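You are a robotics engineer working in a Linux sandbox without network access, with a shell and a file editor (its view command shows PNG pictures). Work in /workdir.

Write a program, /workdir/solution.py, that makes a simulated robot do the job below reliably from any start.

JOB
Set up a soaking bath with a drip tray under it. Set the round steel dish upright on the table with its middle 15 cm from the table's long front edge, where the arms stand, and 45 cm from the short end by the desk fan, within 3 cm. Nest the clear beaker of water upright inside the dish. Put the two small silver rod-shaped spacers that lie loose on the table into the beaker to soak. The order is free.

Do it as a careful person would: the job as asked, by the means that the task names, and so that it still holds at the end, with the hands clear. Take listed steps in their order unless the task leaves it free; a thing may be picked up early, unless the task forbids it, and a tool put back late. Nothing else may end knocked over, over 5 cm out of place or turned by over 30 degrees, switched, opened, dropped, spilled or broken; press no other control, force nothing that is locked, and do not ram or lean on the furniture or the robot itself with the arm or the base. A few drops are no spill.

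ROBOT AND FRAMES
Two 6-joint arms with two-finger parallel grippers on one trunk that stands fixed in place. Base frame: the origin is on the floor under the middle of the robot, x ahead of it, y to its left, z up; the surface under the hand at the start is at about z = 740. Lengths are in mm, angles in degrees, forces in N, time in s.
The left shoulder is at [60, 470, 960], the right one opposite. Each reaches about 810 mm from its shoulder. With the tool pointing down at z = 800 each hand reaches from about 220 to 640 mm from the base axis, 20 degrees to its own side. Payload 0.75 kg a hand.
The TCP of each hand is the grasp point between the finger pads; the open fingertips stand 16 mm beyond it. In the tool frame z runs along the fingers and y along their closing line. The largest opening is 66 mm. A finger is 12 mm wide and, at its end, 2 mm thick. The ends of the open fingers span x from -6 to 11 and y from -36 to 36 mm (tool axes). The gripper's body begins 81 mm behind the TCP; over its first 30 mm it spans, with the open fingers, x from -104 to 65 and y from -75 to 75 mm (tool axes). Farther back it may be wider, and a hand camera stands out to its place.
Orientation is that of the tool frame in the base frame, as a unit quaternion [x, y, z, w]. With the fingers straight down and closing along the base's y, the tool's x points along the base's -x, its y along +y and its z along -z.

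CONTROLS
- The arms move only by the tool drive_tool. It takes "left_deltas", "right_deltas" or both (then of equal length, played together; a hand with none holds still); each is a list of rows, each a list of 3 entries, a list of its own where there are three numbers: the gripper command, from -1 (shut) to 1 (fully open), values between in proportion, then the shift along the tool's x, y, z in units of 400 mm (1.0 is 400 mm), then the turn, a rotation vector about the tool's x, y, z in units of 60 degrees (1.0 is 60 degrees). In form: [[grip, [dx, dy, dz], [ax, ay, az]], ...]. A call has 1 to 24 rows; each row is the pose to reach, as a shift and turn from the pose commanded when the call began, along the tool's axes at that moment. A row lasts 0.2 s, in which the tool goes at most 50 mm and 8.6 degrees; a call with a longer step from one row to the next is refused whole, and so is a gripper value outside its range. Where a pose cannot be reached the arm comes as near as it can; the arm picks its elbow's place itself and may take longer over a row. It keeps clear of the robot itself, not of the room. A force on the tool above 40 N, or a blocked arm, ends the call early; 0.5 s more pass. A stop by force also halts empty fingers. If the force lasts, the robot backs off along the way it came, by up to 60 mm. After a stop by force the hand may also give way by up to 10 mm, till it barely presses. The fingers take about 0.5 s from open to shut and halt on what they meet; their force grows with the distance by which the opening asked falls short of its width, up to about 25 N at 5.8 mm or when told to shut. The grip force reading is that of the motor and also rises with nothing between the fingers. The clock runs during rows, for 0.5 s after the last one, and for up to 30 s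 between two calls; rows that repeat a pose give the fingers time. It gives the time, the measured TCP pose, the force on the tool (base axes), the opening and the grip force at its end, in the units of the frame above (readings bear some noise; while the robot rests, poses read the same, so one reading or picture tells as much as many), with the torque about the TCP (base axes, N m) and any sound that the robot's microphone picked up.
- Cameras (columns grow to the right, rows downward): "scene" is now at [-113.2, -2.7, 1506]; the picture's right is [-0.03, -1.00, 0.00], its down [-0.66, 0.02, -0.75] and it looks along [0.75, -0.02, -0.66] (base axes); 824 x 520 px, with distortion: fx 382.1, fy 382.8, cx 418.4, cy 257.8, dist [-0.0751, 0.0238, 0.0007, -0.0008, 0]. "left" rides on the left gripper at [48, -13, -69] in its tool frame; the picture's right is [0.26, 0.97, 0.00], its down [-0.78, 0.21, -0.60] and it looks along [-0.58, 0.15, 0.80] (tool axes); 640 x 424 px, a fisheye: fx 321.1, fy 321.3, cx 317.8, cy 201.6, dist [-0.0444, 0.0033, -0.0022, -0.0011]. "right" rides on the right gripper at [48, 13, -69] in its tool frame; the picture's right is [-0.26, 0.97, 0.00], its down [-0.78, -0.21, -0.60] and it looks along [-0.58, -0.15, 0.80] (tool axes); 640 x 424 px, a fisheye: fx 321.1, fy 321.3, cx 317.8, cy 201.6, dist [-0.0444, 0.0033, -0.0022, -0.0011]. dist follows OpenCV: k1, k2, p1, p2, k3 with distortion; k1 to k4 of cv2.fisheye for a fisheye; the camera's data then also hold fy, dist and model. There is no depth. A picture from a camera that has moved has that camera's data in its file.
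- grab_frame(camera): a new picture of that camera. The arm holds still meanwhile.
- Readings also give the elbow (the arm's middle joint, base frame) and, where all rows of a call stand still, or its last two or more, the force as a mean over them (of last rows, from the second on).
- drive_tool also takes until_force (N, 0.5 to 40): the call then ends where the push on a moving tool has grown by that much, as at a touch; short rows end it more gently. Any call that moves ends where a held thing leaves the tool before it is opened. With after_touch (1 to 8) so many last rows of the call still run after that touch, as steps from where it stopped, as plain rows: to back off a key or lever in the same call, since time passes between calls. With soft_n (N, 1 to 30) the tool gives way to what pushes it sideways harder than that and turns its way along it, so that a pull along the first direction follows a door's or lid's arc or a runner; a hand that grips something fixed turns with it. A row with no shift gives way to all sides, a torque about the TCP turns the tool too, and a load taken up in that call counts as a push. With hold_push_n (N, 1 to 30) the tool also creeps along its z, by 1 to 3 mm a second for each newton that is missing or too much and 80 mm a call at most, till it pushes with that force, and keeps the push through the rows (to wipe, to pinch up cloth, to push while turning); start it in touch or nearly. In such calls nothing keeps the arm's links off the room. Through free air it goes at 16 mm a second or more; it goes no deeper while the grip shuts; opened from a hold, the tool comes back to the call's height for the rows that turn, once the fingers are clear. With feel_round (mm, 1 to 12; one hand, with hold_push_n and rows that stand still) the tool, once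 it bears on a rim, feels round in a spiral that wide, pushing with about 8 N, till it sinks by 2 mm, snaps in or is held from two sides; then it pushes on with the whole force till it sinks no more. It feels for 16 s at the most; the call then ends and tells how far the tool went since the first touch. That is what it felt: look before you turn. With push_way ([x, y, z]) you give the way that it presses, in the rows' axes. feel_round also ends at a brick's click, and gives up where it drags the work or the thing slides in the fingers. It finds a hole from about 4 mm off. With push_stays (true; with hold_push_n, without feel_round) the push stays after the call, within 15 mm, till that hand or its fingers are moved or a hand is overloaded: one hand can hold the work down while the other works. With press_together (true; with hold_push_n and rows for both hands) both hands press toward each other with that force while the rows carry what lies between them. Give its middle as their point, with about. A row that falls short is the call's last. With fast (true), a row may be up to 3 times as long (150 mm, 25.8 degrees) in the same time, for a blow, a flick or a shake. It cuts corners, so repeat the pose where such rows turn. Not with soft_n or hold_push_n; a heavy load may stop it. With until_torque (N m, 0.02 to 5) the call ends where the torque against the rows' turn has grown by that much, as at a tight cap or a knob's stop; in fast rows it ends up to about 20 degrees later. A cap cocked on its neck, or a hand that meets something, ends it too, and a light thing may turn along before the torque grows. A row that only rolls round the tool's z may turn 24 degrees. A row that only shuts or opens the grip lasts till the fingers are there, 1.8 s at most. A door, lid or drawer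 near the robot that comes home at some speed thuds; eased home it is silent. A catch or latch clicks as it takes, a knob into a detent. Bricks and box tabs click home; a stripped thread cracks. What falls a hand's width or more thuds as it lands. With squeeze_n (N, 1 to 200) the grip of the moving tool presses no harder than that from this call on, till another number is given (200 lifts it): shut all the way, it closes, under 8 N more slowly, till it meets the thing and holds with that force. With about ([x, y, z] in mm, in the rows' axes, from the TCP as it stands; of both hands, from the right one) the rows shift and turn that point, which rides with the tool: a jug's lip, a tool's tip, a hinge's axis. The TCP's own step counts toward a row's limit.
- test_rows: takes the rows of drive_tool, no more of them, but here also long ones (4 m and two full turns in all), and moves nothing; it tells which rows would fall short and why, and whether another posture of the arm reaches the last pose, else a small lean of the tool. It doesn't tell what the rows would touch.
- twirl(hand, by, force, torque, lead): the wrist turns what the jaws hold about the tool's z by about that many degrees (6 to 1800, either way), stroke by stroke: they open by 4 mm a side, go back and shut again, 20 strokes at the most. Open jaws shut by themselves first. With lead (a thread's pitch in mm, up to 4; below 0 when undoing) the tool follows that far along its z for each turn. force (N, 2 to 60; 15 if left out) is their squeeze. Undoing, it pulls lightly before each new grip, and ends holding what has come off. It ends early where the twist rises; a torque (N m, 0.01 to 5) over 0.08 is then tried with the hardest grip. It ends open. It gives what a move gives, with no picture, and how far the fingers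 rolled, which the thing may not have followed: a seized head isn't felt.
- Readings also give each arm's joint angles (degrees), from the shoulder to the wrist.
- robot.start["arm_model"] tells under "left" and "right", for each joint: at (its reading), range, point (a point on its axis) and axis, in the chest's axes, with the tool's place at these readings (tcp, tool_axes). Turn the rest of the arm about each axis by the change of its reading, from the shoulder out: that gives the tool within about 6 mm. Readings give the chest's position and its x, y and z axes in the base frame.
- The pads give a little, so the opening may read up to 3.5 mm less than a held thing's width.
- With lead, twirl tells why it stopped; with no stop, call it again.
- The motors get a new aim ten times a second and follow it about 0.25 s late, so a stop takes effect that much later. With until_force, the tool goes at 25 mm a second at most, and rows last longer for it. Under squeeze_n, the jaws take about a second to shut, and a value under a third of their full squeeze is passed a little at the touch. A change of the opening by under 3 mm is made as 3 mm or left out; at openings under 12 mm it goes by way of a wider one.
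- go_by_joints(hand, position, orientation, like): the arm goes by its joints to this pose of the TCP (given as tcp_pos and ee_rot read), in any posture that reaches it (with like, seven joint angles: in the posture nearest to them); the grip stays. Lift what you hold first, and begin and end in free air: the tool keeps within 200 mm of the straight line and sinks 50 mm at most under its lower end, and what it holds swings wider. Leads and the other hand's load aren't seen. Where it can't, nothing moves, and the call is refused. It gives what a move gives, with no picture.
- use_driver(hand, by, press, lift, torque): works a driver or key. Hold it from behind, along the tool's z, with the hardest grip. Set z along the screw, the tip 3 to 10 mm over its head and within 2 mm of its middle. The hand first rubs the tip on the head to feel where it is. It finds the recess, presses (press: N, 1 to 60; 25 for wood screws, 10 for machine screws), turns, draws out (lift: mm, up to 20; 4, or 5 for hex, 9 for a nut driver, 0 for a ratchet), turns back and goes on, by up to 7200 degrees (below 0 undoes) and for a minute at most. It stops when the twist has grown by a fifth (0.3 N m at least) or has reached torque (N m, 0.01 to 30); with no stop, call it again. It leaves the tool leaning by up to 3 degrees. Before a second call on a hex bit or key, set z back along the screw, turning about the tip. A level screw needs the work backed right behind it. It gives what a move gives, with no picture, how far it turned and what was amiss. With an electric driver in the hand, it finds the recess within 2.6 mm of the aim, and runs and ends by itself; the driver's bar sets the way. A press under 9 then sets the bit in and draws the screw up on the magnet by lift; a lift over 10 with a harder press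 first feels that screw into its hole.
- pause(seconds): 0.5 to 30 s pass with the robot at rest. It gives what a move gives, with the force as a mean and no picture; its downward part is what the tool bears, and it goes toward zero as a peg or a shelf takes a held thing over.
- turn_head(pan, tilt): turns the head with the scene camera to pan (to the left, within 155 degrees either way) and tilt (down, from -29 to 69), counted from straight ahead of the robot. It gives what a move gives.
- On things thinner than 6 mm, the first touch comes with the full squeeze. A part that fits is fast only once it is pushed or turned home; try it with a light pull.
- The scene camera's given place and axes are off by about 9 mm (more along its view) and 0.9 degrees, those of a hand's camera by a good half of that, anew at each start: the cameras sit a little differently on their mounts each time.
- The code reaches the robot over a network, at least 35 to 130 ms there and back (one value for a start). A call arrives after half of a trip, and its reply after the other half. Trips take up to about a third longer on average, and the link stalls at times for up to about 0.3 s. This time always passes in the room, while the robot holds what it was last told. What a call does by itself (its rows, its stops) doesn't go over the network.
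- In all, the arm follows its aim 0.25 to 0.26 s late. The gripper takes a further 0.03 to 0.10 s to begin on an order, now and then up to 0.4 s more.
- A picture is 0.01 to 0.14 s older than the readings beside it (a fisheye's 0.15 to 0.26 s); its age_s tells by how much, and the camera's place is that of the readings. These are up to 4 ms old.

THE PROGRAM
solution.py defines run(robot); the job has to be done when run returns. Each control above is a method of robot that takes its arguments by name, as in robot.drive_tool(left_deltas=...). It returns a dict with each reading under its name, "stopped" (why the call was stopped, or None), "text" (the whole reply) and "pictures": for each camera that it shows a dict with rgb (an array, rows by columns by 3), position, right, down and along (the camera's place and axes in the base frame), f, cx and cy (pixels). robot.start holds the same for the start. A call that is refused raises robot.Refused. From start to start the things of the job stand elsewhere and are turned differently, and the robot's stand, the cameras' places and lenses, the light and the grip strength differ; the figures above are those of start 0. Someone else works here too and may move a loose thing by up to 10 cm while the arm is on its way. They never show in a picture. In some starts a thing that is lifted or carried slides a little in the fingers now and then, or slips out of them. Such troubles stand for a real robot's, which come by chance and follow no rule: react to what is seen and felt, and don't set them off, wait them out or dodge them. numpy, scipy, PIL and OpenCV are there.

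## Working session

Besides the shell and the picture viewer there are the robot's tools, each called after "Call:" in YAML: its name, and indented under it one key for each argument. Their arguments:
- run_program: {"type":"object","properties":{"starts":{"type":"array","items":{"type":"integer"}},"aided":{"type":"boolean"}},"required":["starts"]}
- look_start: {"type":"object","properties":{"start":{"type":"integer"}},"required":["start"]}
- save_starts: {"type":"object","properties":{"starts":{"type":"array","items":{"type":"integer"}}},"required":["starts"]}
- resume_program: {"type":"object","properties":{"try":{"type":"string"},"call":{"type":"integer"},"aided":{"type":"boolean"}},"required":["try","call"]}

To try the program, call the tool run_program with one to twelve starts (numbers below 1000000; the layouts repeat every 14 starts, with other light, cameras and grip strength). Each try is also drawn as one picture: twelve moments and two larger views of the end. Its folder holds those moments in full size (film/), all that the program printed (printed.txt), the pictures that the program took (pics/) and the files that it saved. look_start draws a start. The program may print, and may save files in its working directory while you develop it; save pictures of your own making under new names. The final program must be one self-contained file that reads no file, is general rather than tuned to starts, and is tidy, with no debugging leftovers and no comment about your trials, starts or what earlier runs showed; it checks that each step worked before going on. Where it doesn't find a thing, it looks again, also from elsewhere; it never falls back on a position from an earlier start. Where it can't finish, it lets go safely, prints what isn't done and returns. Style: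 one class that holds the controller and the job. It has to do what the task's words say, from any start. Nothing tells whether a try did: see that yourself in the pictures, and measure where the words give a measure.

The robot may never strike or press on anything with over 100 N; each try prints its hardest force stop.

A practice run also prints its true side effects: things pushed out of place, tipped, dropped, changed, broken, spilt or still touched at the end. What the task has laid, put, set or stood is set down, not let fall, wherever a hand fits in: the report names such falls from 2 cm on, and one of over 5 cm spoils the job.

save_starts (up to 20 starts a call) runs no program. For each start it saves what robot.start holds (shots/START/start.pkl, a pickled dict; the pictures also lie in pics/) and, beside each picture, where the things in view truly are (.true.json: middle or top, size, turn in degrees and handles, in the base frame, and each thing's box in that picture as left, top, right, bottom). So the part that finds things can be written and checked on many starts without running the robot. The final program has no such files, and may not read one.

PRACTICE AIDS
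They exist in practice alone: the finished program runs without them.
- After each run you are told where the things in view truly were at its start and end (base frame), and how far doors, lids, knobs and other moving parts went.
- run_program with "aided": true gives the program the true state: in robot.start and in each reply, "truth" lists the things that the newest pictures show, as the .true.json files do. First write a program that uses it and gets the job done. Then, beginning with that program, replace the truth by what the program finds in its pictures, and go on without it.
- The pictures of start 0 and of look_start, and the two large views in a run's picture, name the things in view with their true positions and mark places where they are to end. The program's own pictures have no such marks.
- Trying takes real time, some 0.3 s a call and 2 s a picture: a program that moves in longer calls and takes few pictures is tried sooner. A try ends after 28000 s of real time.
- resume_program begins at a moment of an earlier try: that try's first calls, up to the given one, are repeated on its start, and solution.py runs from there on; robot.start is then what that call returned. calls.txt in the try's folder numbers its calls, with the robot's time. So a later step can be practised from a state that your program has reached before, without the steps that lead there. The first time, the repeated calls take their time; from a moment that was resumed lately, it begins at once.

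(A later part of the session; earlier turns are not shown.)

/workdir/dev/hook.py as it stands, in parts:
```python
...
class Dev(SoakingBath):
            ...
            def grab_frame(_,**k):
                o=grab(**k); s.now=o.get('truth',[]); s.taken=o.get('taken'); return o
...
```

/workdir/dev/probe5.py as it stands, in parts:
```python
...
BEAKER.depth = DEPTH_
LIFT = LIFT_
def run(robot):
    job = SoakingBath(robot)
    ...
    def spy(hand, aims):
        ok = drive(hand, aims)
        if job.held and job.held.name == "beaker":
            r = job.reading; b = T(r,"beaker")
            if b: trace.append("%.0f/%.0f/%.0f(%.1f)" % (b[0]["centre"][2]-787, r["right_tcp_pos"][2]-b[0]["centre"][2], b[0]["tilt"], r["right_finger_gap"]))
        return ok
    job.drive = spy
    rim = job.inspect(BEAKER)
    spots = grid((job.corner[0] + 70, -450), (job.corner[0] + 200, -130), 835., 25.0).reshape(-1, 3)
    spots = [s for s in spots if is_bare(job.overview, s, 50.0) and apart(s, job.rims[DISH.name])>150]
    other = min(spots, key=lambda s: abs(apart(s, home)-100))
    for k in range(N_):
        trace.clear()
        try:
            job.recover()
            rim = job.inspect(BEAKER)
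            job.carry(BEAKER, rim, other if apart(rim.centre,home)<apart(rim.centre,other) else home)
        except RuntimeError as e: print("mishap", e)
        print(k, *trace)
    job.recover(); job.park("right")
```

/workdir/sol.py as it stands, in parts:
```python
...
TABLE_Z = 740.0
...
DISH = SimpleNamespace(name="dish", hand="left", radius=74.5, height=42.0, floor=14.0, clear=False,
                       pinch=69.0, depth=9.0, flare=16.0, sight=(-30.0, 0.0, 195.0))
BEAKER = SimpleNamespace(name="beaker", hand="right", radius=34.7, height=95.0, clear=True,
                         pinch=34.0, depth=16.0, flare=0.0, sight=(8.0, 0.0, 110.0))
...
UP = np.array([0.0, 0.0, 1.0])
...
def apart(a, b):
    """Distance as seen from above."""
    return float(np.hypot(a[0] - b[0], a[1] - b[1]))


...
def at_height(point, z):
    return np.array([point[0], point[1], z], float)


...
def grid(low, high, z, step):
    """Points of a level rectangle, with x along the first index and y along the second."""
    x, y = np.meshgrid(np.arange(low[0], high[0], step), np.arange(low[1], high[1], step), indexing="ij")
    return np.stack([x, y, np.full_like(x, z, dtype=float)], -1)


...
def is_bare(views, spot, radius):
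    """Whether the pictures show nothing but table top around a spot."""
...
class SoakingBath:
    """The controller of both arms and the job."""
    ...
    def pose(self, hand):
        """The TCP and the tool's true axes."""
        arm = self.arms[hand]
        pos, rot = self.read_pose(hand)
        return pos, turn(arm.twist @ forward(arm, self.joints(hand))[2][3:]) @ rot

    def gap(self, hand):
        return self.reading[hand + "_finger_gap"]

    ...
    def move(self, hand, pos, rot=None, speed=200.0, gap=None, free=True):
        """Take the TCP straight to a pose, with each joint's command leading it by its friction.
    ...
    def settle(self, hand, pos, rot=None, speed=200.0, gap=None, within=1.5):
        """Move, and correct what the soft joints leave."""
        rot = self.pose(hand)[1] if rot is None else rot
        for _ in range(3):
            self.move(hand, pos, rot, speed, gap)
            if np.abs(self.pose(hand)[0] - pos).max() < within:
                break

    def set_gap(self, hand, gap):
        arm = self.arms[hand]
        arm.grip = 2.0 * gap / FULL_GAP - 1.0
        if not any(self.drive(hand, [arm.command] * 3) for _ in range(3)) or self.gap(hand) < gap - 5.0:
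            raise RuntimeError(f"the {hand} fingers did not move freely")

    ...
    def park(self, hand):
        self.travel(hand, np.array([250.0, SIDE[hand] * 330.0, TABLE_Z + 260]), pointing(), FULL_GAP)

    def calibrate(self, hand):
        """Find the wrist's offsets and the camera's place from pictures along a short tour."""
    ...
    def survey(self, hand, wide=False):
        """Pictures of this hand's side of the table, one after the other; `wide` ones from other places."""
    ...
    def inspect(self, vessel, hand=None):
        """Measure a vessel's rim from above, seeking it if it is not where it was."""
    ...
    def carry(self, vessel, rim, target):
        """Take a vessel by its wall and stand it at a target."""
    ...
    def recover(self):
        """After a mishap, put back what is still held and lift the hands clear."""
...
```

Call:
resume_program:
  try: "036_start117"
  call: 55

```text
start 117: the program ran to its end; ended at 76 s after 0 calls; force stops 0; side effects: beaker is still touched; something was spilt; picture: runs/038_start117/film.png
truly, at the start (base frame, mm): steel parts dish middle [449.0, 69.0, 761.0], turned 167.0 degrees; table front strip top [435.0, -170.0, 740.0], turned -90.0 degrees; lab beaker middle [508.0, -239.0, 787.0], turned 165.0 degrees; 20 mm steel spacer middle [424.0, -248.0, 743.0], turned -22.0 degrees
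truly, at the end (base frame, mm): steel parts dish middle [449.0, 69.0, 761.0], turned 167.0 degrees; table front strip top [435.0, -170.0, 740.0], turned -90.0 degrees; lab beaker middle [508.0, -236.0, 797.0], turned 172.0 degrees; 20 mm steel spacer middle [424.0, -248.0, 743.0], turned -22.0 degrees; 20 mm steel spacer middle [536.0, -156.0, 743.0], turned -132.0 degrees; orange cell tester middle [635.0, -250.0, 754.0], turned -90.0 degrees; green practice board middle [610.0, -120.0, 744.0], turned -84.0 degrees; blue memory card middle [590.0, -440.0, 741.0], turned -98.0 degrees; black memory card middle [650.0, -440.0, 741.0], turned -84.0 degrees; soldering iron cord middle [642.0, -13.0, 748.0]; card writer button middle [792.0, -310.0, 771.0], slid to -0.0 (shut 0.0, open 2.0); soldering iron middle [681.0, 50.0, 778.0], turned -90.0 degrees; grey card writer middle [820.0, -330.0, 762.0], turned -90.0 degrees; cell charger lid middle [829.0, -195.0, 780.0], turned to -0.0 degrees (shut 0.0, open 110.0); soldering heat dial middle [804.0, -97.0, 814.0], turned to 0.0 degrees (shut 0.0, open 200.0); soldering iron rest middle [668.0, 50.0, 761.0], turned -90.0 degrees
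truly, parts that move: soldering heat dial turns from 0 (shut) to 200 (open) degrees: 0 at the start, 0 to 0 on the way, 0 at the end; card writer button slides from 0 (shut) to 2 (open) mm: -0 at the start, -0 to -0 on the way, -0 at the end; cell charger lid turns from 0 (shut) to 110 (open) degrees: -0 at the start, -0 to -0 on the way, -0 at the end
75.5 [478.8, -254.5, 838.2] 3.8
```

```bash
cd /workdir && cat > solution.py <<'EOF'
def run(robot):
    r = robot.grab_frame(camera="right")
    print([t for t in r["truth"] if "beaker" in t["name"] or "wat" in t["name"] or "pudd" in t["name"]])
    print(robot.start["text"][:900])
    robot.turn_head(pan=-25, tilt=50)
    robot.grab_frame(camera="scene")
EOF
echo
```

```text
(no output)
```

Call:
resume_program:
  try: "036_start117"
  call: 55
  aided: true

```text
start 117: the program ran to its end; ended at 77 s after 3 calls; force stops 0; side effects: beaker is still touched; something was spilt; picture: runs/039_start117/film.png
truly, at the start (base frame, mm): steel parts dish middle [449.0, 69.0, 761.0], turned 167.0 degrees; table front strip top [435.0, -170.0, 740.0], turned -90.0 degrees; lab beaker middle [508.0, -239.0, 787.0], turned 165.0 degrees; 20 mm steel spacer middle [424.0, -248.0, 743.0], turned -22.0 degrees
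truly, at the end (base frame, mm): steel parts dish middle [449.0, 69.0, 761.0], turned 167.0 degrees; table front strip top [435.0, -170.0, 740.0], turned -90.0 degrees; lab beaker middle [508.0, -237.0, 797.0], turned 172.0 degrees; 20 mm steel spacer middle [424.0, -248.0, 743.0], turned -22.0 degrees; 20 mm steel spacer middle [536.0, -156.0, 743.0], turned -132.0 degrees; orange cell tester middle [635.0, -250.0, 754.0], turned -90.0 degrees; green practice board middle [610.0, -120.0, 744.0], turned -84.0 degrees; blue memory card middle [590.0, -440.0, 741.0], turned -98.0 degrees; black memory card middle [650.0, -440.0, 741.0], turned -84.0 degrees; soldering iron cord middle [642.0, -13.0, 748.0]; card writer button middle [792.0, -310.0, 771.0], slid to -0.0 (shut 0.0, open 2.0); soldering iron middle [681.0, 50.0, 778.0], turned -90.0 degrees; grey card writer middle [820.0, -330.0, 762.0], turned -90.0 degrees; cell charger lid middle [829.0, -195.0, 780.0], turned to -0.0 degrees (shut 0.0, open 110.0); soldering heat dial middle [804.0, -97.0, 814.0], turned to 0.0 degrees (shut 0.0, open 200.0); soldering iron rest middle [668.0, 50.0, 761.0], turned -90.0 degrees
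truly, parts that move: soldering heat dial turns from 0 (shut) to 200 (open) degrees: 0 at the start, 0 to 0 on the way, 0 at the end; card writer button slides from 0 (shut) to 2 (open) mm: -0 at the start, -0 to -0 on the way, -0 at the end; cell charger lid turns from 0 (shut) to 110 (open) degrees: -0 at the start, -0 to -0 on the way, -0 at the end
[{'name': 'lab beaker', 'centre': [508.0, -236.0, 797.0], 'size': [75.0, 71.0, 95.0], 'yaw': 172.0, 'tilt': 2, 'foot_top_z': [748.0, 846.0]}]
time: 75.5
left_tcp_pos: [249.0, 332.4, 1004.3]
left_ee_rot: [0.0, 1.0, -0.013, 0.009]
left_wrist_force: [-0.9, -0.1, -1.0]
left_ft_torque: [-0.06, -0.18, 0.01]
left_finger_gap: 65.9
left_finger_force: 0.2
left_joint angles: [35.5, -23.9, 0.0, 124.3, 0.7, 78.0, 35.3]
left_elbow: [6.2, 509.1, 1257.9]
right_tcp_pos: [478.8, -254.5, 838.2]
right_ee_rot: [0.544, 0.838, 0.015, -0.032]
right_wrist_force: [18.9, 8.2, -6.9]
right_ft_torque: [-0.16, 0.32, -0.03]
right_finger_gap: 3.8
right_finger_force: 33.1
right_joint angles: [25.5, 32.1, 0.0, 86.8, 4.6, 61.6, 89.2]
right_elbow: [249.0, -380.0, 1182.1]
right joints allow a turn about the tool's z of: [80.0, -260.0]
chest position: [0.0, 0.2, 960.1]
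chest axes: [[1.0, 0.0, 0.0], [0.0, 1.0, 0.0], [0.0, 0.0, 1.0]]
head pan, tilt: [-1.1, 44.8]
```

```bash
cd /workdir && ls runs/039_start117/pics; python3 - <<'EOF'
import cv2,glob,numpy as np
fs=sorted(glob.glob('runs/039_start117/pics/*.png'))
s=cv2.imread([f for f in fs if 'scene' in f][-1]); r=cv2.imread([f for f in fs if 'right' in f][-1])
c=cv2.resize(s[170:330,330:500],None,fx=4,fy=4,interpolation=cv2.INTER_CUBIC)
out=np.zeros((640,680+640,3),np.uint8); out[:,:680]=c; out[:424,680:]=r
cv2.imwrite('v/a.png',out)
EOF
```

```text
070_right.json
070_right.png
073_scene.json
073_scene.png
```

View /workdir/v/a.png

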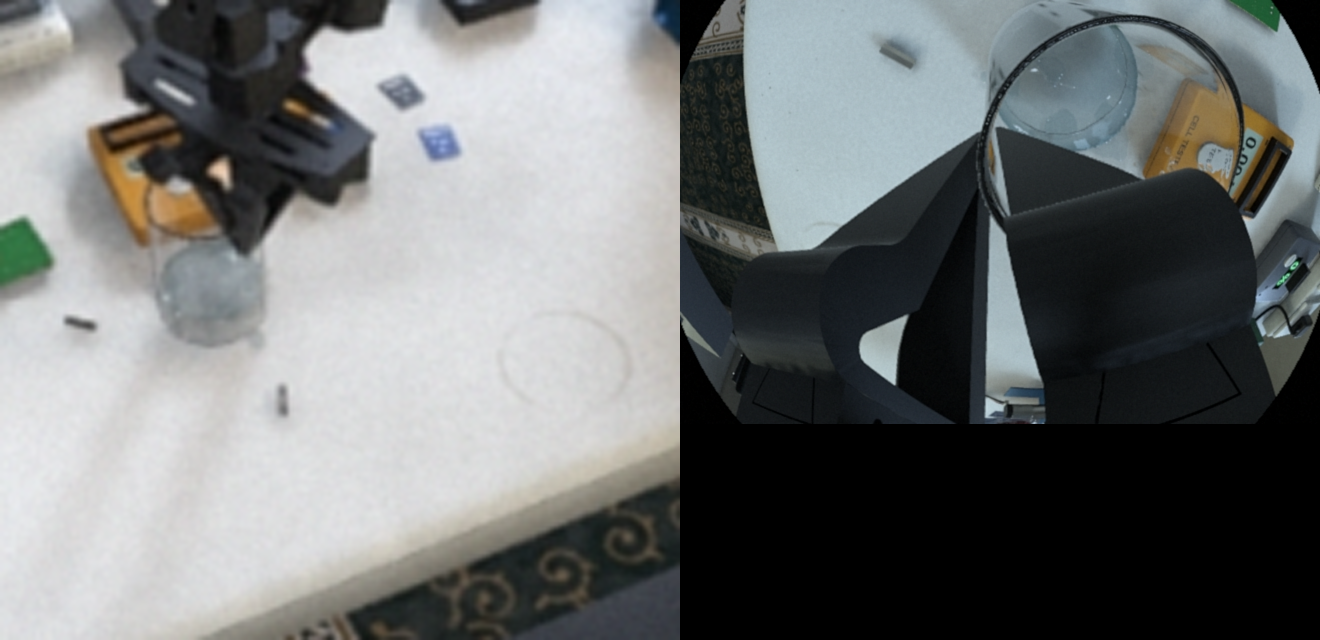

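```bash
cd /workdir && python3 - <<'EOF'
s=open('dev/probe5.py').read()
s=s.replace('''            if b: trace.append("%.0f/%.0f/%.0f(%.1f)" % (b[0]["centre"][2]-787, r["right_tcp_pos"][2]-b[0]["centre"][2], b[0]["tilt"], r["right_finger_gap"]))''',
'''            if b: trace.append((b[0]["centre"][2]-787, r["right_tcp_pos"][2]-b[0]["centre"][2], b[0]["tilt"], r["right_finger_gap"], r["time"]))''')
s=s.replace('''        print(k, *trace)''','''        t=np.array(trace)
        if len(t)>2:
            tilts.append(t[:,2].max()); gaps.append(t[1,3])
            for i in np.flatnonzero(np.diff(t[:-1,1])>3.5): print("carry",k,"call",i,"t %.0f slid %.0f, now %.0f up, tilt %.0f"%(t[i+1,4],t[i+1,1]-t[i,1],t[i+1,0],t[i+1,2]))''')
s=s.replace('''    for k in range(N_):''','''    tilts=[]; gaps=[]; settle=job.settle
    def slow(hand,pos,rot=None,speed=200.,gap=None,within=1.5):
        if job.held: speed = SPEED_
        return settle(hand,pos,rot,speed,gap,within)
    job.settle=slow
    for k in range(N_):''')
s=s.replace('''    job.recover(); job.park("right")''','''    job.recover(); job.park("right"); print("tilt",np.mean(tilts),max(tilts),"gap",min(gaps),max(gaps))''')
s=s.replace("LIFT = LIFT_","LIFT = LIFT_\nWALL_WIDTH = 6.")
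open('dev/probe5.py','w').write(s)
EOF
cat > mkp.sh <<'EOF'
#!/bin/bash
cd /workdir; (cat sol.py; echo "DEPTH_, LIFT_, N_, SPEED_ = $1, $2, $3, $4"; cat dev/probe5.py) > solution.py
EOF
./mkp.sh 28. 22. 24 40.
```

```text
(no output)
```

Call:
run_program:
  starts: [149,117,118]
  aided: true

```text
start 149: the program ran to its end; ended at 829 s after 504 calls; force stops 0; side effects: none; picture: runs/040_start149/film.png
truly, at the start (base frame, mm): steel parts dish middle [400.0, 150.0, 761.0], turned -90.0 degrees; table front strip top [385.0, -170.0, 740.0], turned -90.0 degrees; lab beaker middle [404.0, -186.0, 787.0], turned -138.0 degrees; 20 mm steel spacer middle [469.0, -310.0, 743.0], turned -160.0 degrees; 20 mm steel spacer middle [499.0, -123.0, 743.0], turned -128.0 degrees; cell tester button middle [556.0, -250.0, 763.0], slid to -0.0 (shut 0.0, open 2.0); green rechargeable cell middle [533.0, -355.0, 747.0], turned -95.0 degrees; orange cell tester middle [585.0, -250.0, 754.0], turned -90.0 degrees; kitchen scale tare button middle [525.0, 245.0, 759.0], slid to -0.0 (shut 0.0, open 2.0); blue rechargeable cell middle [575.0, -358.0, 747.0], turned -91.0 degrees; soldering iron middle [631.0, 50.0, 778.0], turned -90.0 degrees; sponge middle [580.0, 155.0, 756.0]; blue memory card middle [540.0, -440.0, 741.0], turned -98.0 degrees; orange rechargeable cell middle [609.0, -361.0, 747.0], turned -87.0 degrees; green practice board middle [560.0, -120.0, 744.0], turned -84.0 degrees; soldering iron cord middle [592.0, -13.0, 748.0]
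truly, at the end (base frame, mm): steel parts dish middle [400.0, 150.0, 761.0], turned -90.0 degrees; table front strip top [385.0, -170.0, 740.0], turned -90.0 degrees; lab beaker middle [407.0, -185.0, 787.0], turned -154.0 degrees; 20 mm steel spacer middle [469.0, -310.0, 743.0], turned -160.0 degrees; 20 mm steel spacer middle [499.0, -123.0, 743.0], turned -128.0 degrees; kitchen scale tare button middle [525.0, 245.0, 759.0], slid to -0.0 (shut 0.0, open 2.0); green rechargeable cell middle [533.0, -355.0, 747.0], turned -95.0 degrees; cell tester button middle [556.0, -250.0, 763.0], slid to -0.0 (shut 0.0, open 2.0); blue memory card middle [540.0, -440.0, 741.0], turned -98.0 degrees; blue rechargeable cell middle [575.0, -358.0, 747.0], turned -91.0 degrees; orange cell tester middle [585.0, -250.0, 754.0], turned -90.0 degrees; kitchen scale middle [611.0, 300.0, 749.0], turned -90.0 degrees; orange rechargeable cell middle [609.0, -361.0, 747.0], turned -87.0 degrees; sponge middle [580.0, 155.0, 756.0]
truly, parts that move: cell tester button slides from 0 (shut) to 2 (open) mm: -0 at the start, -0 to -0 on the way, -0 at the end; kitchen scale tare button slides from 0 (shut) to 2 (open) mm: -0 at the start, -0 to -0 on the way, -0 at the end; soldering heat dial turns from 0 (shut) to 200 (open) degrees: 0 at the start, 0 to 0 on the way, 0 at the end; soldering station switch slides from 0 (shut) to 14 (open) mm: 0 at the start, 0 to 0 on the way, 0 at the end; card writer button slides from 0 (shut) to 2 (open) mm: -0 at the start, -0 to -0 on the way, -0 at the end
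carry 3 call 0 t 146 slid 13, now 10 up, tilt 1
carry 4 call 1 t 181 slid 21, now 3 up, tilt 1
carry 12 call 1 t 443 slid 23, now 2 up, tilt 1
carry 15 call 1 t 539 slid 14, now 9 up, tilt 1
tilt 2.0833333333333335 4.0 gap 2.5 4.6

start 117: the program ran to its end; ended at 805 s after 503 calls; force stops 0; side effects: none; picture: runs/040_start117/film.png
truly, at the start (base frame, mm): steel parts dish middle [449.0, 69.0, 761.0], turned 167.0 degrees; table front strip top [435.0, -170.0, 740.0], turned -90.0 degrees; lab beaker middle [508.0, -239.0, 787.0], turned 165.0 degrees; 20 mm steel spacer middle [424.0, -248.0, 743.0], turned -22.0 degrees
truly, at the end (base frame, mm): steel parts dish middle [449.0, 69.0, 761.0], turned 167.0 degrees; table front strip top [435.0, -170.0, 740.0], turned -90.0 degrees; lab beaker middle [512.0, -239.0, 787.0], turned 169.0 degrees; 20 mm steel spacer middle [424.0, -248.0, 743.0], turned -22.0 degrees; green rechargeable cell middle [583.0, -355.0, 747.0], turned -95.0 degrees; kitchen scale tare button middle [575.0, 245.0, 759.0], slid to -0.0 (shut 0.0, open 2.0); blue memory card middle [590.0, -440.0, 741.0], turned -98.0 degrees
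truly, parts that move: kitchen scale tare button slides from 0 (shut) to 2 (open) mm: -0 at the start, -0 to -0 on the way, -0 at the end; soldering heat dial turns from 0 (shut) to 200 (open) degrees: 0 at the start, 0 to 0 on the way, 0 at the end; soldering station switch slides from 0 (shut) to 14 (open) mm: 0 at the start, 0 to 0 on the way, 0 at the end; cell tester button slides from 0 (shut) to 2 (open) mm: -0 at the start, -0 to -0 on the way, -0 at the end; card writer button slides from 0 (shut) to 2 (open) mm: -0 at the start, -0 to -0 on the way, -0 at the end; cell charger lid turns from 0 (shut) to 110 (open) degrees: -0 at the start, -0 to -0 on the way, -0 at the end
carry 10 call 1 t 373 slid 22, now 1 up, tilt 1
carry 12 call 0 t 430 slid 21, now 1 up, tilt 1
carry 20 call 1 t 693 slid 14, now 7 up, tilt 1
tilt 1.25 3.0 gap 2.3 4.6

start 118: the program ran to its end; ended at 802 s after 527 calls; force stops 1, the hardest at 40 N; side effects: none; picture: runs/040_start118/film.png
truly, at the start (base frame, mm): steel parts dish middle [381.0, 143.0, 761.0], turned -80.0 degrees; table front strip top [385.0, -170.0, 740.0], turned -90.0 degrees; lab beaker middle [293.0, -244.0, 787.0], turned 91.0 degrees; 20 mm steel spacer middle [362.0, -144.0, 743.0], turned -120.0 degrees; 20 mm steel spacer middle [486.0, -214.0, 743.0], turned 161.0 degrees; soldering iron middle [631.0, 50.0, 778.0], turned -90.0 degrees; kitchen scale tare button middle [525.0, 245.0, 759.0], slid to -0.0 (shut 0.0, open 2.0); sponge middle [580.0, 155.0, 756.0]; soldering iron cord middle [592.0, -13.0, 748.0]; soldering iron rest middle [618.0, 50.0, 761.0], turned -90.0 degrees; green practice board middle [560.0, -120.0, 744.0], turned -84.0 degrees; cell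 tester button middle [556.0, -250.0, 763.0], slid to -0.0 (shut 0.0, open 2.0); kitchen scale middle [611.0, 300.0, 749.0], turned -90.0 degrees
truly, at the end (base frame, mm): steel parts dish middle [381.0, 143.0, 761.0], turned -80.0 degrees; table front strip top [385.0, -170.0, 740.0], turned -90.0 degrees; lab beaker middle [400.0, -252.0, 787.0], turned 178.0 degrees; 20 mm steel spacer middle [362.0, -144.0, 743.0], turned -120.0 degrees; 20 mm steel spacer middle [486.0, -214.0, 743.0], turned 161.0 degrees; green rechargeable cell middle [533.0, -355.0, 747.0], turned -95.0 degrees; kitchen scale tare button middle [525.0, 245.0, 759.0], slid to -0.0 (shut 0.0, open 2.0); cell tester button middle [556.0, -250.0, 763.0], slid to -0.0 (shut 0.0, open 2.0); blue memory card middle [540.0, -440.0, 741.0], turned -98.0 degrees; blue rechargeable cell middle [575.0, -358.0, 747.0], turned -91.0 degrees; orange cell tester middle [585.0, -250.0, 754.0], turned -90.0 degrees; orange rechargeable cell middle [609.0, -361.0, 747.0], turned -87.0 degrees; kitchen scale middle [611.0, 300.0, 749.0], turned -90.0 degrees; black memory card middle [600.0, -440.0, 741.0], turned -84.0 degrees
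truly, parts that move: kitchen scale tare button slides from 0 (shut) to 2 (open) mm: -0 at the start, -0 to -0 on the way, -0 at the end; cell tester button slides from 0 (shut) to 2 (open) mm: -0 at the start, -0 to -0 on the way, -0 at the end; soldering heat dial turns from 0 (shut) to 200 (open) degrees: 0 at the start, 0 to 0 on the way, 0 at the end; soldering station switch slides from 0 (shut) to 14 (open) mm: 0 at the start, 0 to 0 on the way, 0 at the end; card writer button slides from 0 (shut) to 2 (open) mm: -0 at the start, -0 to -0 on the way, -0 at the end
carry 19 call 1 t 641 slid 9, now 15 up, tilt 1
mishap stopped in row 5 (right hand): the force on the tool passed its limit at 40 N (the readings are from after the stop); the commanded pose is now the measured one
carry 23 call 1 t 768 slid 14, now 13 up, tilt 3
tilt 1.875 5.0 gap 3.0 4.4
```

```bash
cd /workdir && cat > dev/probe6.py <<'EOF'
np.set_printoptions(precision=1,suppress=True,linewidth=200)
BEAKER.depth = DEPTH_
WALL_WIDTH = 6.
class Got(BaseException): pass
def run(robot):
    job = SoakingBath(robot)
    T = lambda r,k: [t for t in r["truth"] if k in t["name"]]
    strip = T(robot.start,"strip")[0]["top"]
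    job.corner = np.array([strip[0]-135, strip[1]+590, TABLE_Z]); job.goal = np.array([strip[0]+15, strip[1]+140, TABLE_Z])
    job.rims[DISH.name] = at_height(T(robot.start,"dish")[0]["centre"], 782)
    home = at_height(T(robot.start,"beaker")[0]["centre"], 835); job.rims[BEAKER.name] = home
    job.park("left"); job.calibrate("right")
    job.overview = list(job.survey("right"))
    rim = job.inspect(BEAKER)
    spots = grid((job.corner[0] + 70, -450), (job.corner[0] + 200, -130), 835., 25.0).reshape(-1, 3)
    spots = [s for s in spots if is_bare(job.overview, s, 50.0) and apart(s, job.rims[DISH.name])>150]
    other = min(spots, key=lambda s: abs(apart(s, home)-100))
    def got(*a): raise Got
    job.grip=got
    try: job.carry(BEAKER, rim, other)
    except Got: pass
    B=lambda: np.array(T(job.reading,"beaker")[0]["centre"])
    pos,rot=job.pose("right"); off=pos-B(); out=[]
    for k in range(N_):
        try:
            b=B(); target=other if apart(b,home)<apart(b,other) else home
            if k: job.move("right", at_height(b,787)+off, rot, speed=80., free=False)
            job.set_gap("right",0.)
            pos=job.pose("right")[0]; d0=pos[2]-B()[2]; way=at_height(target-b,0.)
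            for i,shift in enumerate((LIFT_*UP, way+LIFT_*UP)):
                job.move("right",pos+shift,rot,speed=SPEED_)
                d=job.pose("right")[0][2]-B()[2]
                if d-d0>4: out.append("%d.%d:%.0f%s"%(k,i,d-d0,"" if job.gap("right")>1.2 else "OUT")); d0=d
            job.move("right",job.pose("right")[0]*[1,1,0]+(787+d0)*UP,rot,speed=70.,free=False)
            job.set_gap("right",20.)
            if T(job.reading,"beaker")[0]["tilt"]>10: out.append("tipped"); break
        except RuntimeError as e: out.append("mishap "+str(e)[:30]); job.set_gap("right",20.)
    print(*out)
    job.recover(); job.park("right")
EOF
cat > mkp.sh <<'EOF'
#!/bin/bash
cd /workdir; (cat sol.py; echo "DEPTH_, LIFT_, N_, SPEED_ = $1, $2, $3, $4"; cat dev/probe6.py) > solution.py
EOF
./mkp.sh 28. 70. 60 90.
```

```text
(no output)
```

Call:
run_program:
  starts: [117,149]
  aided: true

```text
start 117: the program ran to its end; ended at 723 s after 343 calls; force stops 0; side effects: beaker tipped; spilled 80 ml or g; something was spilt; picture: runs/041_start117/film.png
truly, at the start (base frame, mm): steel parts dish middle [449.0, 69.0, 761.0], turned 167.0 degrees; table front strip top [435.0, -170.0, 740.0], turned -90.0 degrees; lab beaker middle [508.0, -239.0, 787.0], turned 165.0 degrees; 20 mm steel spacer middle [424.0, -248.0, 743.0], turned -22.0 degrees
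truly, at the end (base frame, mm): steel parts dish middle [449.0, 69.0, 761.0], turned 167.0 degrees; table front strip top [435.0, -170.0, 740.0], turned -90.0 degrees; lab beaker middle [571.0, -142.0, 36.0], turned 17.0 degrees; 20 mm steel spacer middle [424.0, -248.0, 743.0], turned -22.0 degrees; green rechargeable cell middle [583.0, -355.0, 747.0], turned -95.0 degrees; kitchen scale tare button middle [575.0, 245.0, 759.0], slid to -0.0 (shut 0.0, open 2.0); cell tester button middle [606.0, -250.0, 763.0], slid to -0.0 (shut 0.0, open 2.0); blue memory card middle [590.0, -440.0, 741.0], turned -98.0 degrees
truly, parts that move: kitchen scale tare button slides from 0 (shut) to 2 (open) mm: -0 at the start, -0 to -0 on the way, -0 at the end; soldering heat dial turns from 0 (shut) to 200 (open) degrees: 0 at the start, 0 to 0 on the way, 0 at the end; soldering station switch slides from 0 (shut) to 14 (open) mm: 0 at the start, 0 to 0 on the way, 0 at the end; cell tester button slides from 0 (shut) to 2 (open) mm: -0 at the start, -0 to -0 on the way, -0 at the end; card writer button slides from 0 (shut) to 2 (open) mm: -0 at the start, -0 to -0 on the way, -0 at the end; cell charger lid turns from 0 (shut) to 110 (open) degrees: -0 at the start, -0 to -0 on the way, -0 at the end
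does not reach [ 17.0:68OUT mishap the right arm does not reach [ 18.0:73OUT mishap the right arm does not reach [ 19.0:67OUT 19.1:5OUT mishap the right arm does not reach [ 20.0:67OUT 20.1:6OUT mishap the right arm does not reach [ 21.0:70OUT mishap the right arm does not reach [ 22.0:66OUT 22.1:7OUT mishap the right arm does not reach [ 23.0:66OUT 23.1:6OUT mishap the right arm does not reach [ 24.0:68OUT 24.1:6OUT mishap the right arm does not reach [ 25.0:67OUT mishap the right arm does not reach [ 26.0:67OUT 26.1:6OUT mishap the right arm does not reach [ 27.0:65OUT 27.1:7OUT mishap the right arm does not reach [ 28.0:69OUT mishap the right arm does not reach [ 29.0:71OUT mishap the right arm does not reach [ 30.0:68OUT 30.1:6OUT mishap the right arm does not reach [ 31.0:68OUT 31.1:6OUT mishap the right arm does not reach [ 32.0:66OUT 32.1:8OUT mishap the right arm does not reach [ 33.0:65OUT 33.1:9OUT mishap the right arm does not reach [ 34.0:63OUT 34.1:12OUT mishap the right arm does not reach [ 35.0:66OUT 35.1:8OUT mishap the right arm does not reach [ 36.0:68OUT 36.1:5OUT mishap the right arm does not reach [ 37.0:68OUT 37.1:4OUT mishap the right arm does not reach [ 38.0:65OUT 38.1:8OUT mishap the right arm does not reach [ 39.0:67OUT 39.1:8OUT mishap the right arm does not reach [ 40.0:65OUT 40.1:11OUT mishap the right arm does not reach [ 41.0:64OUT 41.1:8OUT mishap the right arm does not reach [ 42.0:64OUT 42.1:7OUT mishap the right arm does not reach [ 43.0:68OUT 43.1:5OUT mishap the right arm does not reach [ 44.0:64OUT 44.1:11OUT mishap the right arm does not reach [ 45.0:67OUT 45.1:8OUT mishap the right arm does not reach [ 46.0:64OUT 46.1:9OUT mishap the right arm does not reach [ 47.0:68OUT 47.1:7OUT mishap the right arm does not reach [ 48.0:66OUT 48.1:7OUT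 mishap the right arm does not reach [ 49.0:65OUT 49.1:8OUT mishap the right arm does not reach [ 50.0:65OUT 50.1:8OUT mishap the right arm does not reach [ 51.0:68OUT 51.1:6OUT mishap the right arm does not reach [ 52.0:67OUT 52.1:8OUT mishap the right arm does not reach [ 53.0:65OUT 53.1:10OUT mishap the right arm does not reach [ 54.0:65OUT 54.1:10OUT mishap the right arm does not reach [ 55.0:65OUT 55.1:10OUT mishap the right arm does not reach [ 56.0:66OUT 56.1:5OUT mishap the right arm does not reach [ 57.0:65OUT 57.1:8OUT mishap the right arm does not reach [ 58.0:67OUT 58.1:5OUT mishap the right arm does not reach [ 59.0:67OUT 59.1:7OUT mishap the right arm does not reach [

start 149: the program ran to its end; ended at 716 s after 368 calls; force stops 5, the hardest at 51 N; side effects: none; picture: runs/041_start149/film.png
truly, at the start (base frame, mm): steel parts dish middle [400.0, 150.0, 761.0], turned -90.0 degrees; table front strip top [385.0, -170.0, 740.0], turned -90.0 degrees; lab beaker middle [404.0, -186.0, 787.0], turned -138.0 degrees; 20 mm steel spacer middle [469.0, -310.0, 743.0], turned -160.0 degrees; 20 mm steel spacer middle [499.0, -123.0, 743.0], turned -128.0 degrees; cell tester button middle [556.0, -250.0, 763.0], slid to -0.0 (shut 0.0, open 2.0); green rechargeable cell middle [533.0, -355.0, 747.0], turned -95.0 degrees; orange cell tester middle [585.0, -250.0, 754.0], turned -90.0 degrees; kitchen scale tare button middle [525.0, 245.0, 759.0], slid to -0.0 (shut 0.0, open 2.0); blue rechargeable cell middle [575.0, -358.0, 747.0], turned -91.0 degrees; soldering iron middle [631.0, 50.0, 778.0], turned -90.0 degrees; sponge middle [580.0, 155.0, 756.0]; blue memory card middle [540.0, -440.0, 741.0], turned -98.0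 degrees; orange rechargeable cell middle [609.0, -361.0, 747.0], turned -87.0 degrees; green practice board middle [560.0, -120.0, 744.0], turned -84.0 degrees; soldering iron cord middle [592.0, -13.0, 748.0]
truly, at the end (base frame, mm): steel parts dish middle [400.0, 150.0, 761.0], turned -90.0 degrees; table front strip top [385.0, -170.0, 740.0], turned -90.0 degrees; lab beaker middle [407.0, -411.0, 787.0], turned 54.0 degrees; 20 mm steel spacer middle [486.0, -343.0, 743.0], turned -109.0 degrees; 20 mm steel spacer middle [499.0, -123.0, 743.0], turned -128.0 degrees; kitchen scale tare button middle [525.0, 245.0, 759.0], slid to -0.0 (shut 0.0, open 2.0); green rechargeable cell middle [533.0, -355.0, 747.0], turned -95.0 degrees; cell tester button middle [556.0, -250.0, 763.0], slid to -0.0 (shut 0.0, open 2.0); blue memory card middle [540.0, -440.0, 741.0], turned -98.0 degrees; blue rechargeable cell middle [575.0, -358.0, 747.0], turned -91.0 degrees; orange cell tester middle [585.0, -250.0, 754.0], turned -90.0 degrees; kitchen scale middle [611.0, 300.0, 749.0], turned -90.0 degrees; orange rechargeable cell middle [609.0, -361.0, 747.0], turned -87.0 degrees; sponge middle [580.0, 155.0, 756.0]
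truly, parts that move: cell tester button slides from 0 (shut) to 2 (open) mm: -0 at the start, -0 to -0 on the way, -0 at the end; kitchen scale tare button slides from 0 (shut) to 2 (open) mm: -0 at the start, -0 to -0 on the way, -0 at the end; soldering heat dial turns from 0 (shut) to 200 (open) degrees: 0 at the start, 0 to 0 on the way, 0 at the end; soldering station switch slides from 0 (shut) to 14 (open) mm: 0 at the start, 0 to 0 on the way, 0 at the end; card writer button slides from 0 (shut) to 2 (open) mm: -0 at the start, -0 to -0 on the way, -0 at the end
13.0:10 16.0:8 22.0:6 38.0:26 48.0:24 52.0:31 mishap stopped in row 8 (right hand): 54.0:79OUT mishap stopped in row 14 (right hand) mishap stopped in row 6 (right hand): mishap stopped in row 6 (right hand): mishap stopped in row 6 (right hand): mishap stopped in row 6 (right hand):
```

```bash
cd /workdir && sed -i 's/probe6/probe5/' mkp.sh && ./mkp.sh 16. 22. 36 40.
```

```text
(no output)
```

Call:
run_program:
  starts: [149,117,118]
  aided: true

```text
start 149: the program ran to its end; ended at 1226 s after 744 calls; force stops 0; side effects: none; picture: runs/042_start149/film.png
truly, at the start (base frame, mm): steel parts dish middle [400.0, 150.0, 761.0], turned -90.0 degrees; table front strip top [385.0, -170.0, 740.0], turned -90.0 degrees; lab beaker middle [404.0, -186.0, 787.0], turned -138.0 degrees; 20 mm steel spacer middle [469.0, -310.0, 743.0], turned -160.0 degrees; 20 mm steel spacer middle [499.0, -123.0, 743.0], turned -128.0 degrees; cell tester button middle [556.0, -250.0, 763.0], slid to -0.0 (shut 0.0, open 2.0); green rechargeable cell middle [533.0, -355.0, 747.0], turned -95.0 degrees; orange cell tester middle [585.0, -250.0, 754.0], turned -90.0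 degrees; kitchen scale tare button middle [525.0, 245.0, 759.0], slid to -0.0 (shut 0.0, open 2.0); blue rechargeable cell middle [575.0, -358.0, 747.0], turned -91.0 degrees; soldering iron middle [631.0, 50.0, 778.0], turned -90.0 degrees; sponge middle [580.0, 155.0, 756.0]; blue memory card middle [540.0, -440.0, 741.0], turned -98.0 degrees; orange rechargeable cell middle [609.0, -361.0, 747.0], turned -87.0 degrees; green practice board middle [560.0, -120.0, 744.0], turned -84.0 degrees; soldering iron cord middle [592.0, -13.0, 748.0]
truly, at the end (base frame, mm): steel parts dish middle [400.0, 150.0, 761.0], turned -90.0 degrees; table front strip top [385.0, -170.0, 740.0], turned -90.0 degrees; lab beaker middle [403.0, -178.0, 787.0], turned -135.0 degrees; 20 mm steel spacer middle [469.0, -310.0, 743.0], turned -160.0 degrees; 20 mm steel spacer middle [499.0, -123.0, 743.0], turned -128.0 degrees; kitchen scale tare button middle [525.0, 245.0, 759.0], slid to -0.0 (shut 0.0, open 2.0); green rechargeable cell middle [533.0, -355.0, 747.0], turned -95.0 degrees; cell tester button middle [556.0, -250.0, 763.0], slid to -0.0 (shut 0.0, open 2.0); blue memory card middle [540.0, -440.0, 741.0], turned -98.0 degrees; blue rechargeable cell middle [575.0, -358.0, 747.0], turned -91.0 degrees; orange cell tester middle [585.0, -250.0, 754.0], turned -90.0 degrees; kitchen scale middle [611.0, 300.0, 749.0], turned -90.0 degrees; orange rechargeable cell middle [609.0, -361.0, 747.0], turned -87.0 degrees; sponge middle [580.0, 155.0, 756.0]
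truly, parts that move: cell tester button slides from 0 (shut) to 2 (open) mm: -0 at the start, -0 to -0 on the way, -0 at the end; kitchen scale tare button slides from 0 (shut) to 2 (open) mm: -0 at the start, -0 to -0 on the way, -0 at the end; soldering heat dial turns from 0 (shut) to 200 (open) degrees: 0 at the start, 0 to 0 on the way, 0 at the end; soldering station switch slides from 0 (shut) to 14 (open) mm: 0 at the start, 0 to 0 on the way, 0 at the end; card writer button slides from 0 (shut) to 2 (open) mm: -0 at the start, -0 to -0 on the way, -0 at the end
carry 3 call 1 t 150 slid 9, now 13 up, tilt 3
carry 4 call 0 t 175 slid 18, now 7 up, tilt 3
carry 6 call 1 t 246 slid 13, now 11 up, tilt 1
carry 8 call 1 t 309 slid 12, now 11 up, tilt 2
carry 19 call 1 t 679 slid 12, now 10 up, tilt 3
carry 23 call 1 t 813 slid 15, now 8 up, tilt 1
carry 34 call 0 t 1174 slid 16, now 7 up, tilt 2
tilt 1.5 3.0 gap 2.3 4.1

start 117: the program ran to its end; ended at 1186 s after 739 calls; force stops 0; side effects: something was spilt; picture: runs/042_start117/film.png
truly, at the start (base frame, mm): steel parts dish middle [449.0, 69.0, 761.0], turned 167.0 degrees; table front strip top [435.0, -170.0, 740.0], turned -90.0 degrees; lab beaker middle [508.0, -239.0, 787.0], turned 165.0 degrees; 20 mm steel spacer middle [424.0, -248.0, 743.0], turned -22.0 degrees
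truly, at the end (base frame, mm): steel parts dish middle [449.0, 69.0, 761.0], turned 167.0 degrees; table front strip top [435.0, -170.0, 740.0], turned -90.0 degrees; lab beaker middle [508.0, -236.0, 787.0], turned -120.0 degrees; 20 mm steel spacer middle [424.0, -248.0, 743.0], turned -22.0 degrees; green rechargeable cell middle [583.0, -355.0, 747.0], turned -95.0 degrees; kitchen scale tare button middle [575.0, 245.0, 759.0], slid to -0.0 (shut 0.0, open 2.0); blue memory card middle [590.0, -440.0, 741.0], turned -98.0 degrees
truly, parts that move: kitchen scale tare button slides from 0 (shut) to 2 (open) mm: -0 at the start, -0 to -0 on the way, -0 at the end; soldering heat dial turns from 0 (shut) to 200 (open) degrees: 0 at the start, 0 to 0 on the way, 0 at the end; soldering station switch slides from 0 (shut) to 14 (open) mm: 0 at the start, 0 to 0 on the way, 0 at the end; cell tester button slides from 0 (shut) to 2 (open) mm: -0 at the start, -0 to -0 on the way, -0 at the end; card writer button slides from 0 (shut) to 2 (open) mm: -0 at the start, -0 to -0 on the way, -0 at the end; cell charger lid turns from 0 (shut) to 110 (open) degrees: -0 at the start, -0 to -0 on the way, -0 at the end
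carry 18 call 1 t 633 slid 10, now 11 up, tilt 1
carry 21 call 1 t 729 slid 14, now 9 up, tilt 1
carry 27 call 1 t 918 slid 11, now 11 up, tilt 1
carry 29 call 1 t 982 slid 8, now 14 up, tilt 2
carry 30 call 1 t 1010 slid 12, now 11 up, tilt 1
tilt 1.3611111111111112 4.0 gap 2.5 4.2

start 118: the program ran to its end; ended at 1138 s after 746 calls; force stops 0; side effects: none; picture: runs/042_start118/film.png
truly, at the start (base frame, mm): steel parts dish middle [381.0, 143.0, 761.0], turned -80.0 degrees; table front strip top [385.0, -170.0, 740.0], turned -90.0 degrees; lab beaker middle [293.0, -244.0, 787.0], turned 91.0 degrees; 20 mm steel spacer middle [362.0, -144.0, 743.0], turned -120.0 degrees; 20 mm steel spacer middle [486.0, -214.0, 743.0], turned 161.0 degrees; soldering iron middle [631.0, 50.0, 778.0], turned -90.0 degrees; kitchen scale tare button middle [525.0, 245.0, 759.0], slid to -0.0 (shut 0.0, open 2.0); sponge middle [580.0, 155.0, 756.0]; soldering iron cord middle [592.0, -13.0, 748.0]; soldering iron rest middle [618.0, 50.0, 761.0], turned -90.0 degrees; green practice board middle [560.0, -120.0, 744.0], turned -84.0 degrees; cell tester button middle [556.0, -250.0, 763.0], slid to -0.0 (shut 0.0, open 2.0); kitchen scale middle [611.0, 300.0, 749.0], turned -90.0 degrees
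truly, at the end (base frame, mm): steel parts dish middle [381.0, 143.0, 761.0], turned -80.0 degrees; table front strip top [385.0, -170.0, 740.0], turned -90.0 degrees; lab beaker middle [293.0, -244.0, 787.0], turned -98.0 degrees; 20 mm steel spacer middle [362.0, -144.0, 743.0], turned -120.0 degrees; 20 mm steel spacer middle [486.0, -214.0, 743.0], turned 161.0 degrees; green rechargeable cell middle [533.0, -355.0, 747.0], turned -95.0 degrees; kitchen scale tare button middle [525.0, 245.0, 759.0], slid to -0.0 (shut 0.0, open 2.0); cell tester button middle [556.0, -250.0, 763.0], slid to -0.0 (shut 0.0, open 2.0); blue memory card middle [540.0, -440.0, 741.0], turned -98.0 degrees; blue rechargeable cell middle [575.0, -358.0, 747.0], turned -91.0 degrees; orange cell tester middle [585.0, -250.0, 754.0], turned -90.0 degrees; orange rechargeable cell middle [609.0, -361.0, 747.0], turned -87.0 degrees; kitchen scale middle [611.0, 300.0, 749.0], turned -90.0 degrees; black memory card middle [600.0, -440.0, 741.0], turned -84.0 degrees
truly, parts that move: kitchen scale tare button slides from 0 (shut) to 2 (open) mm: -0 at the start, -0 to -0 on the way, -0 at the end; cell tester button slides from 0 (shut) to 2 (open) mm: -0 at the start, -0 to -0 on the way, -0 at the end; soldering heat dial turns from 0 (shut) to 200 (open) degrees: 0 at the start, 0 to 0 on the way, 0 at the end; soldering station switch slides from 0 (shut) to 14 (open) mm: 0 at the start, 0 to 0 on the way, 0 at the end; card writer button slides from 0 (shut) to 2 (open) mm: -0 at the start, -0 to -0 on the way, -0 at the end
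carry 5 call 2 t 204 slid 6, now 11 up, tilt 1
carry 8 call 1 t 294 slid 20, now 2 up, tilt 2
carry 11 call 1 t 381 slid 15, now 9 up, tilt 1
carry 13 call 0 t 436 slid 12, now 10 up, tilt 2
carry 17 call 1 t 564 slid 6, now 18 up, tilt 1
carry 20 call 1 t 656 slid 10, now 12 up, tilt 1
tilt 1.5277777777777777 5.0 gap 2.6 4.1
```

```bash
cd /workdir && ./mkp.sh 27. 22. 70 40.
```

```text
(no output)
```

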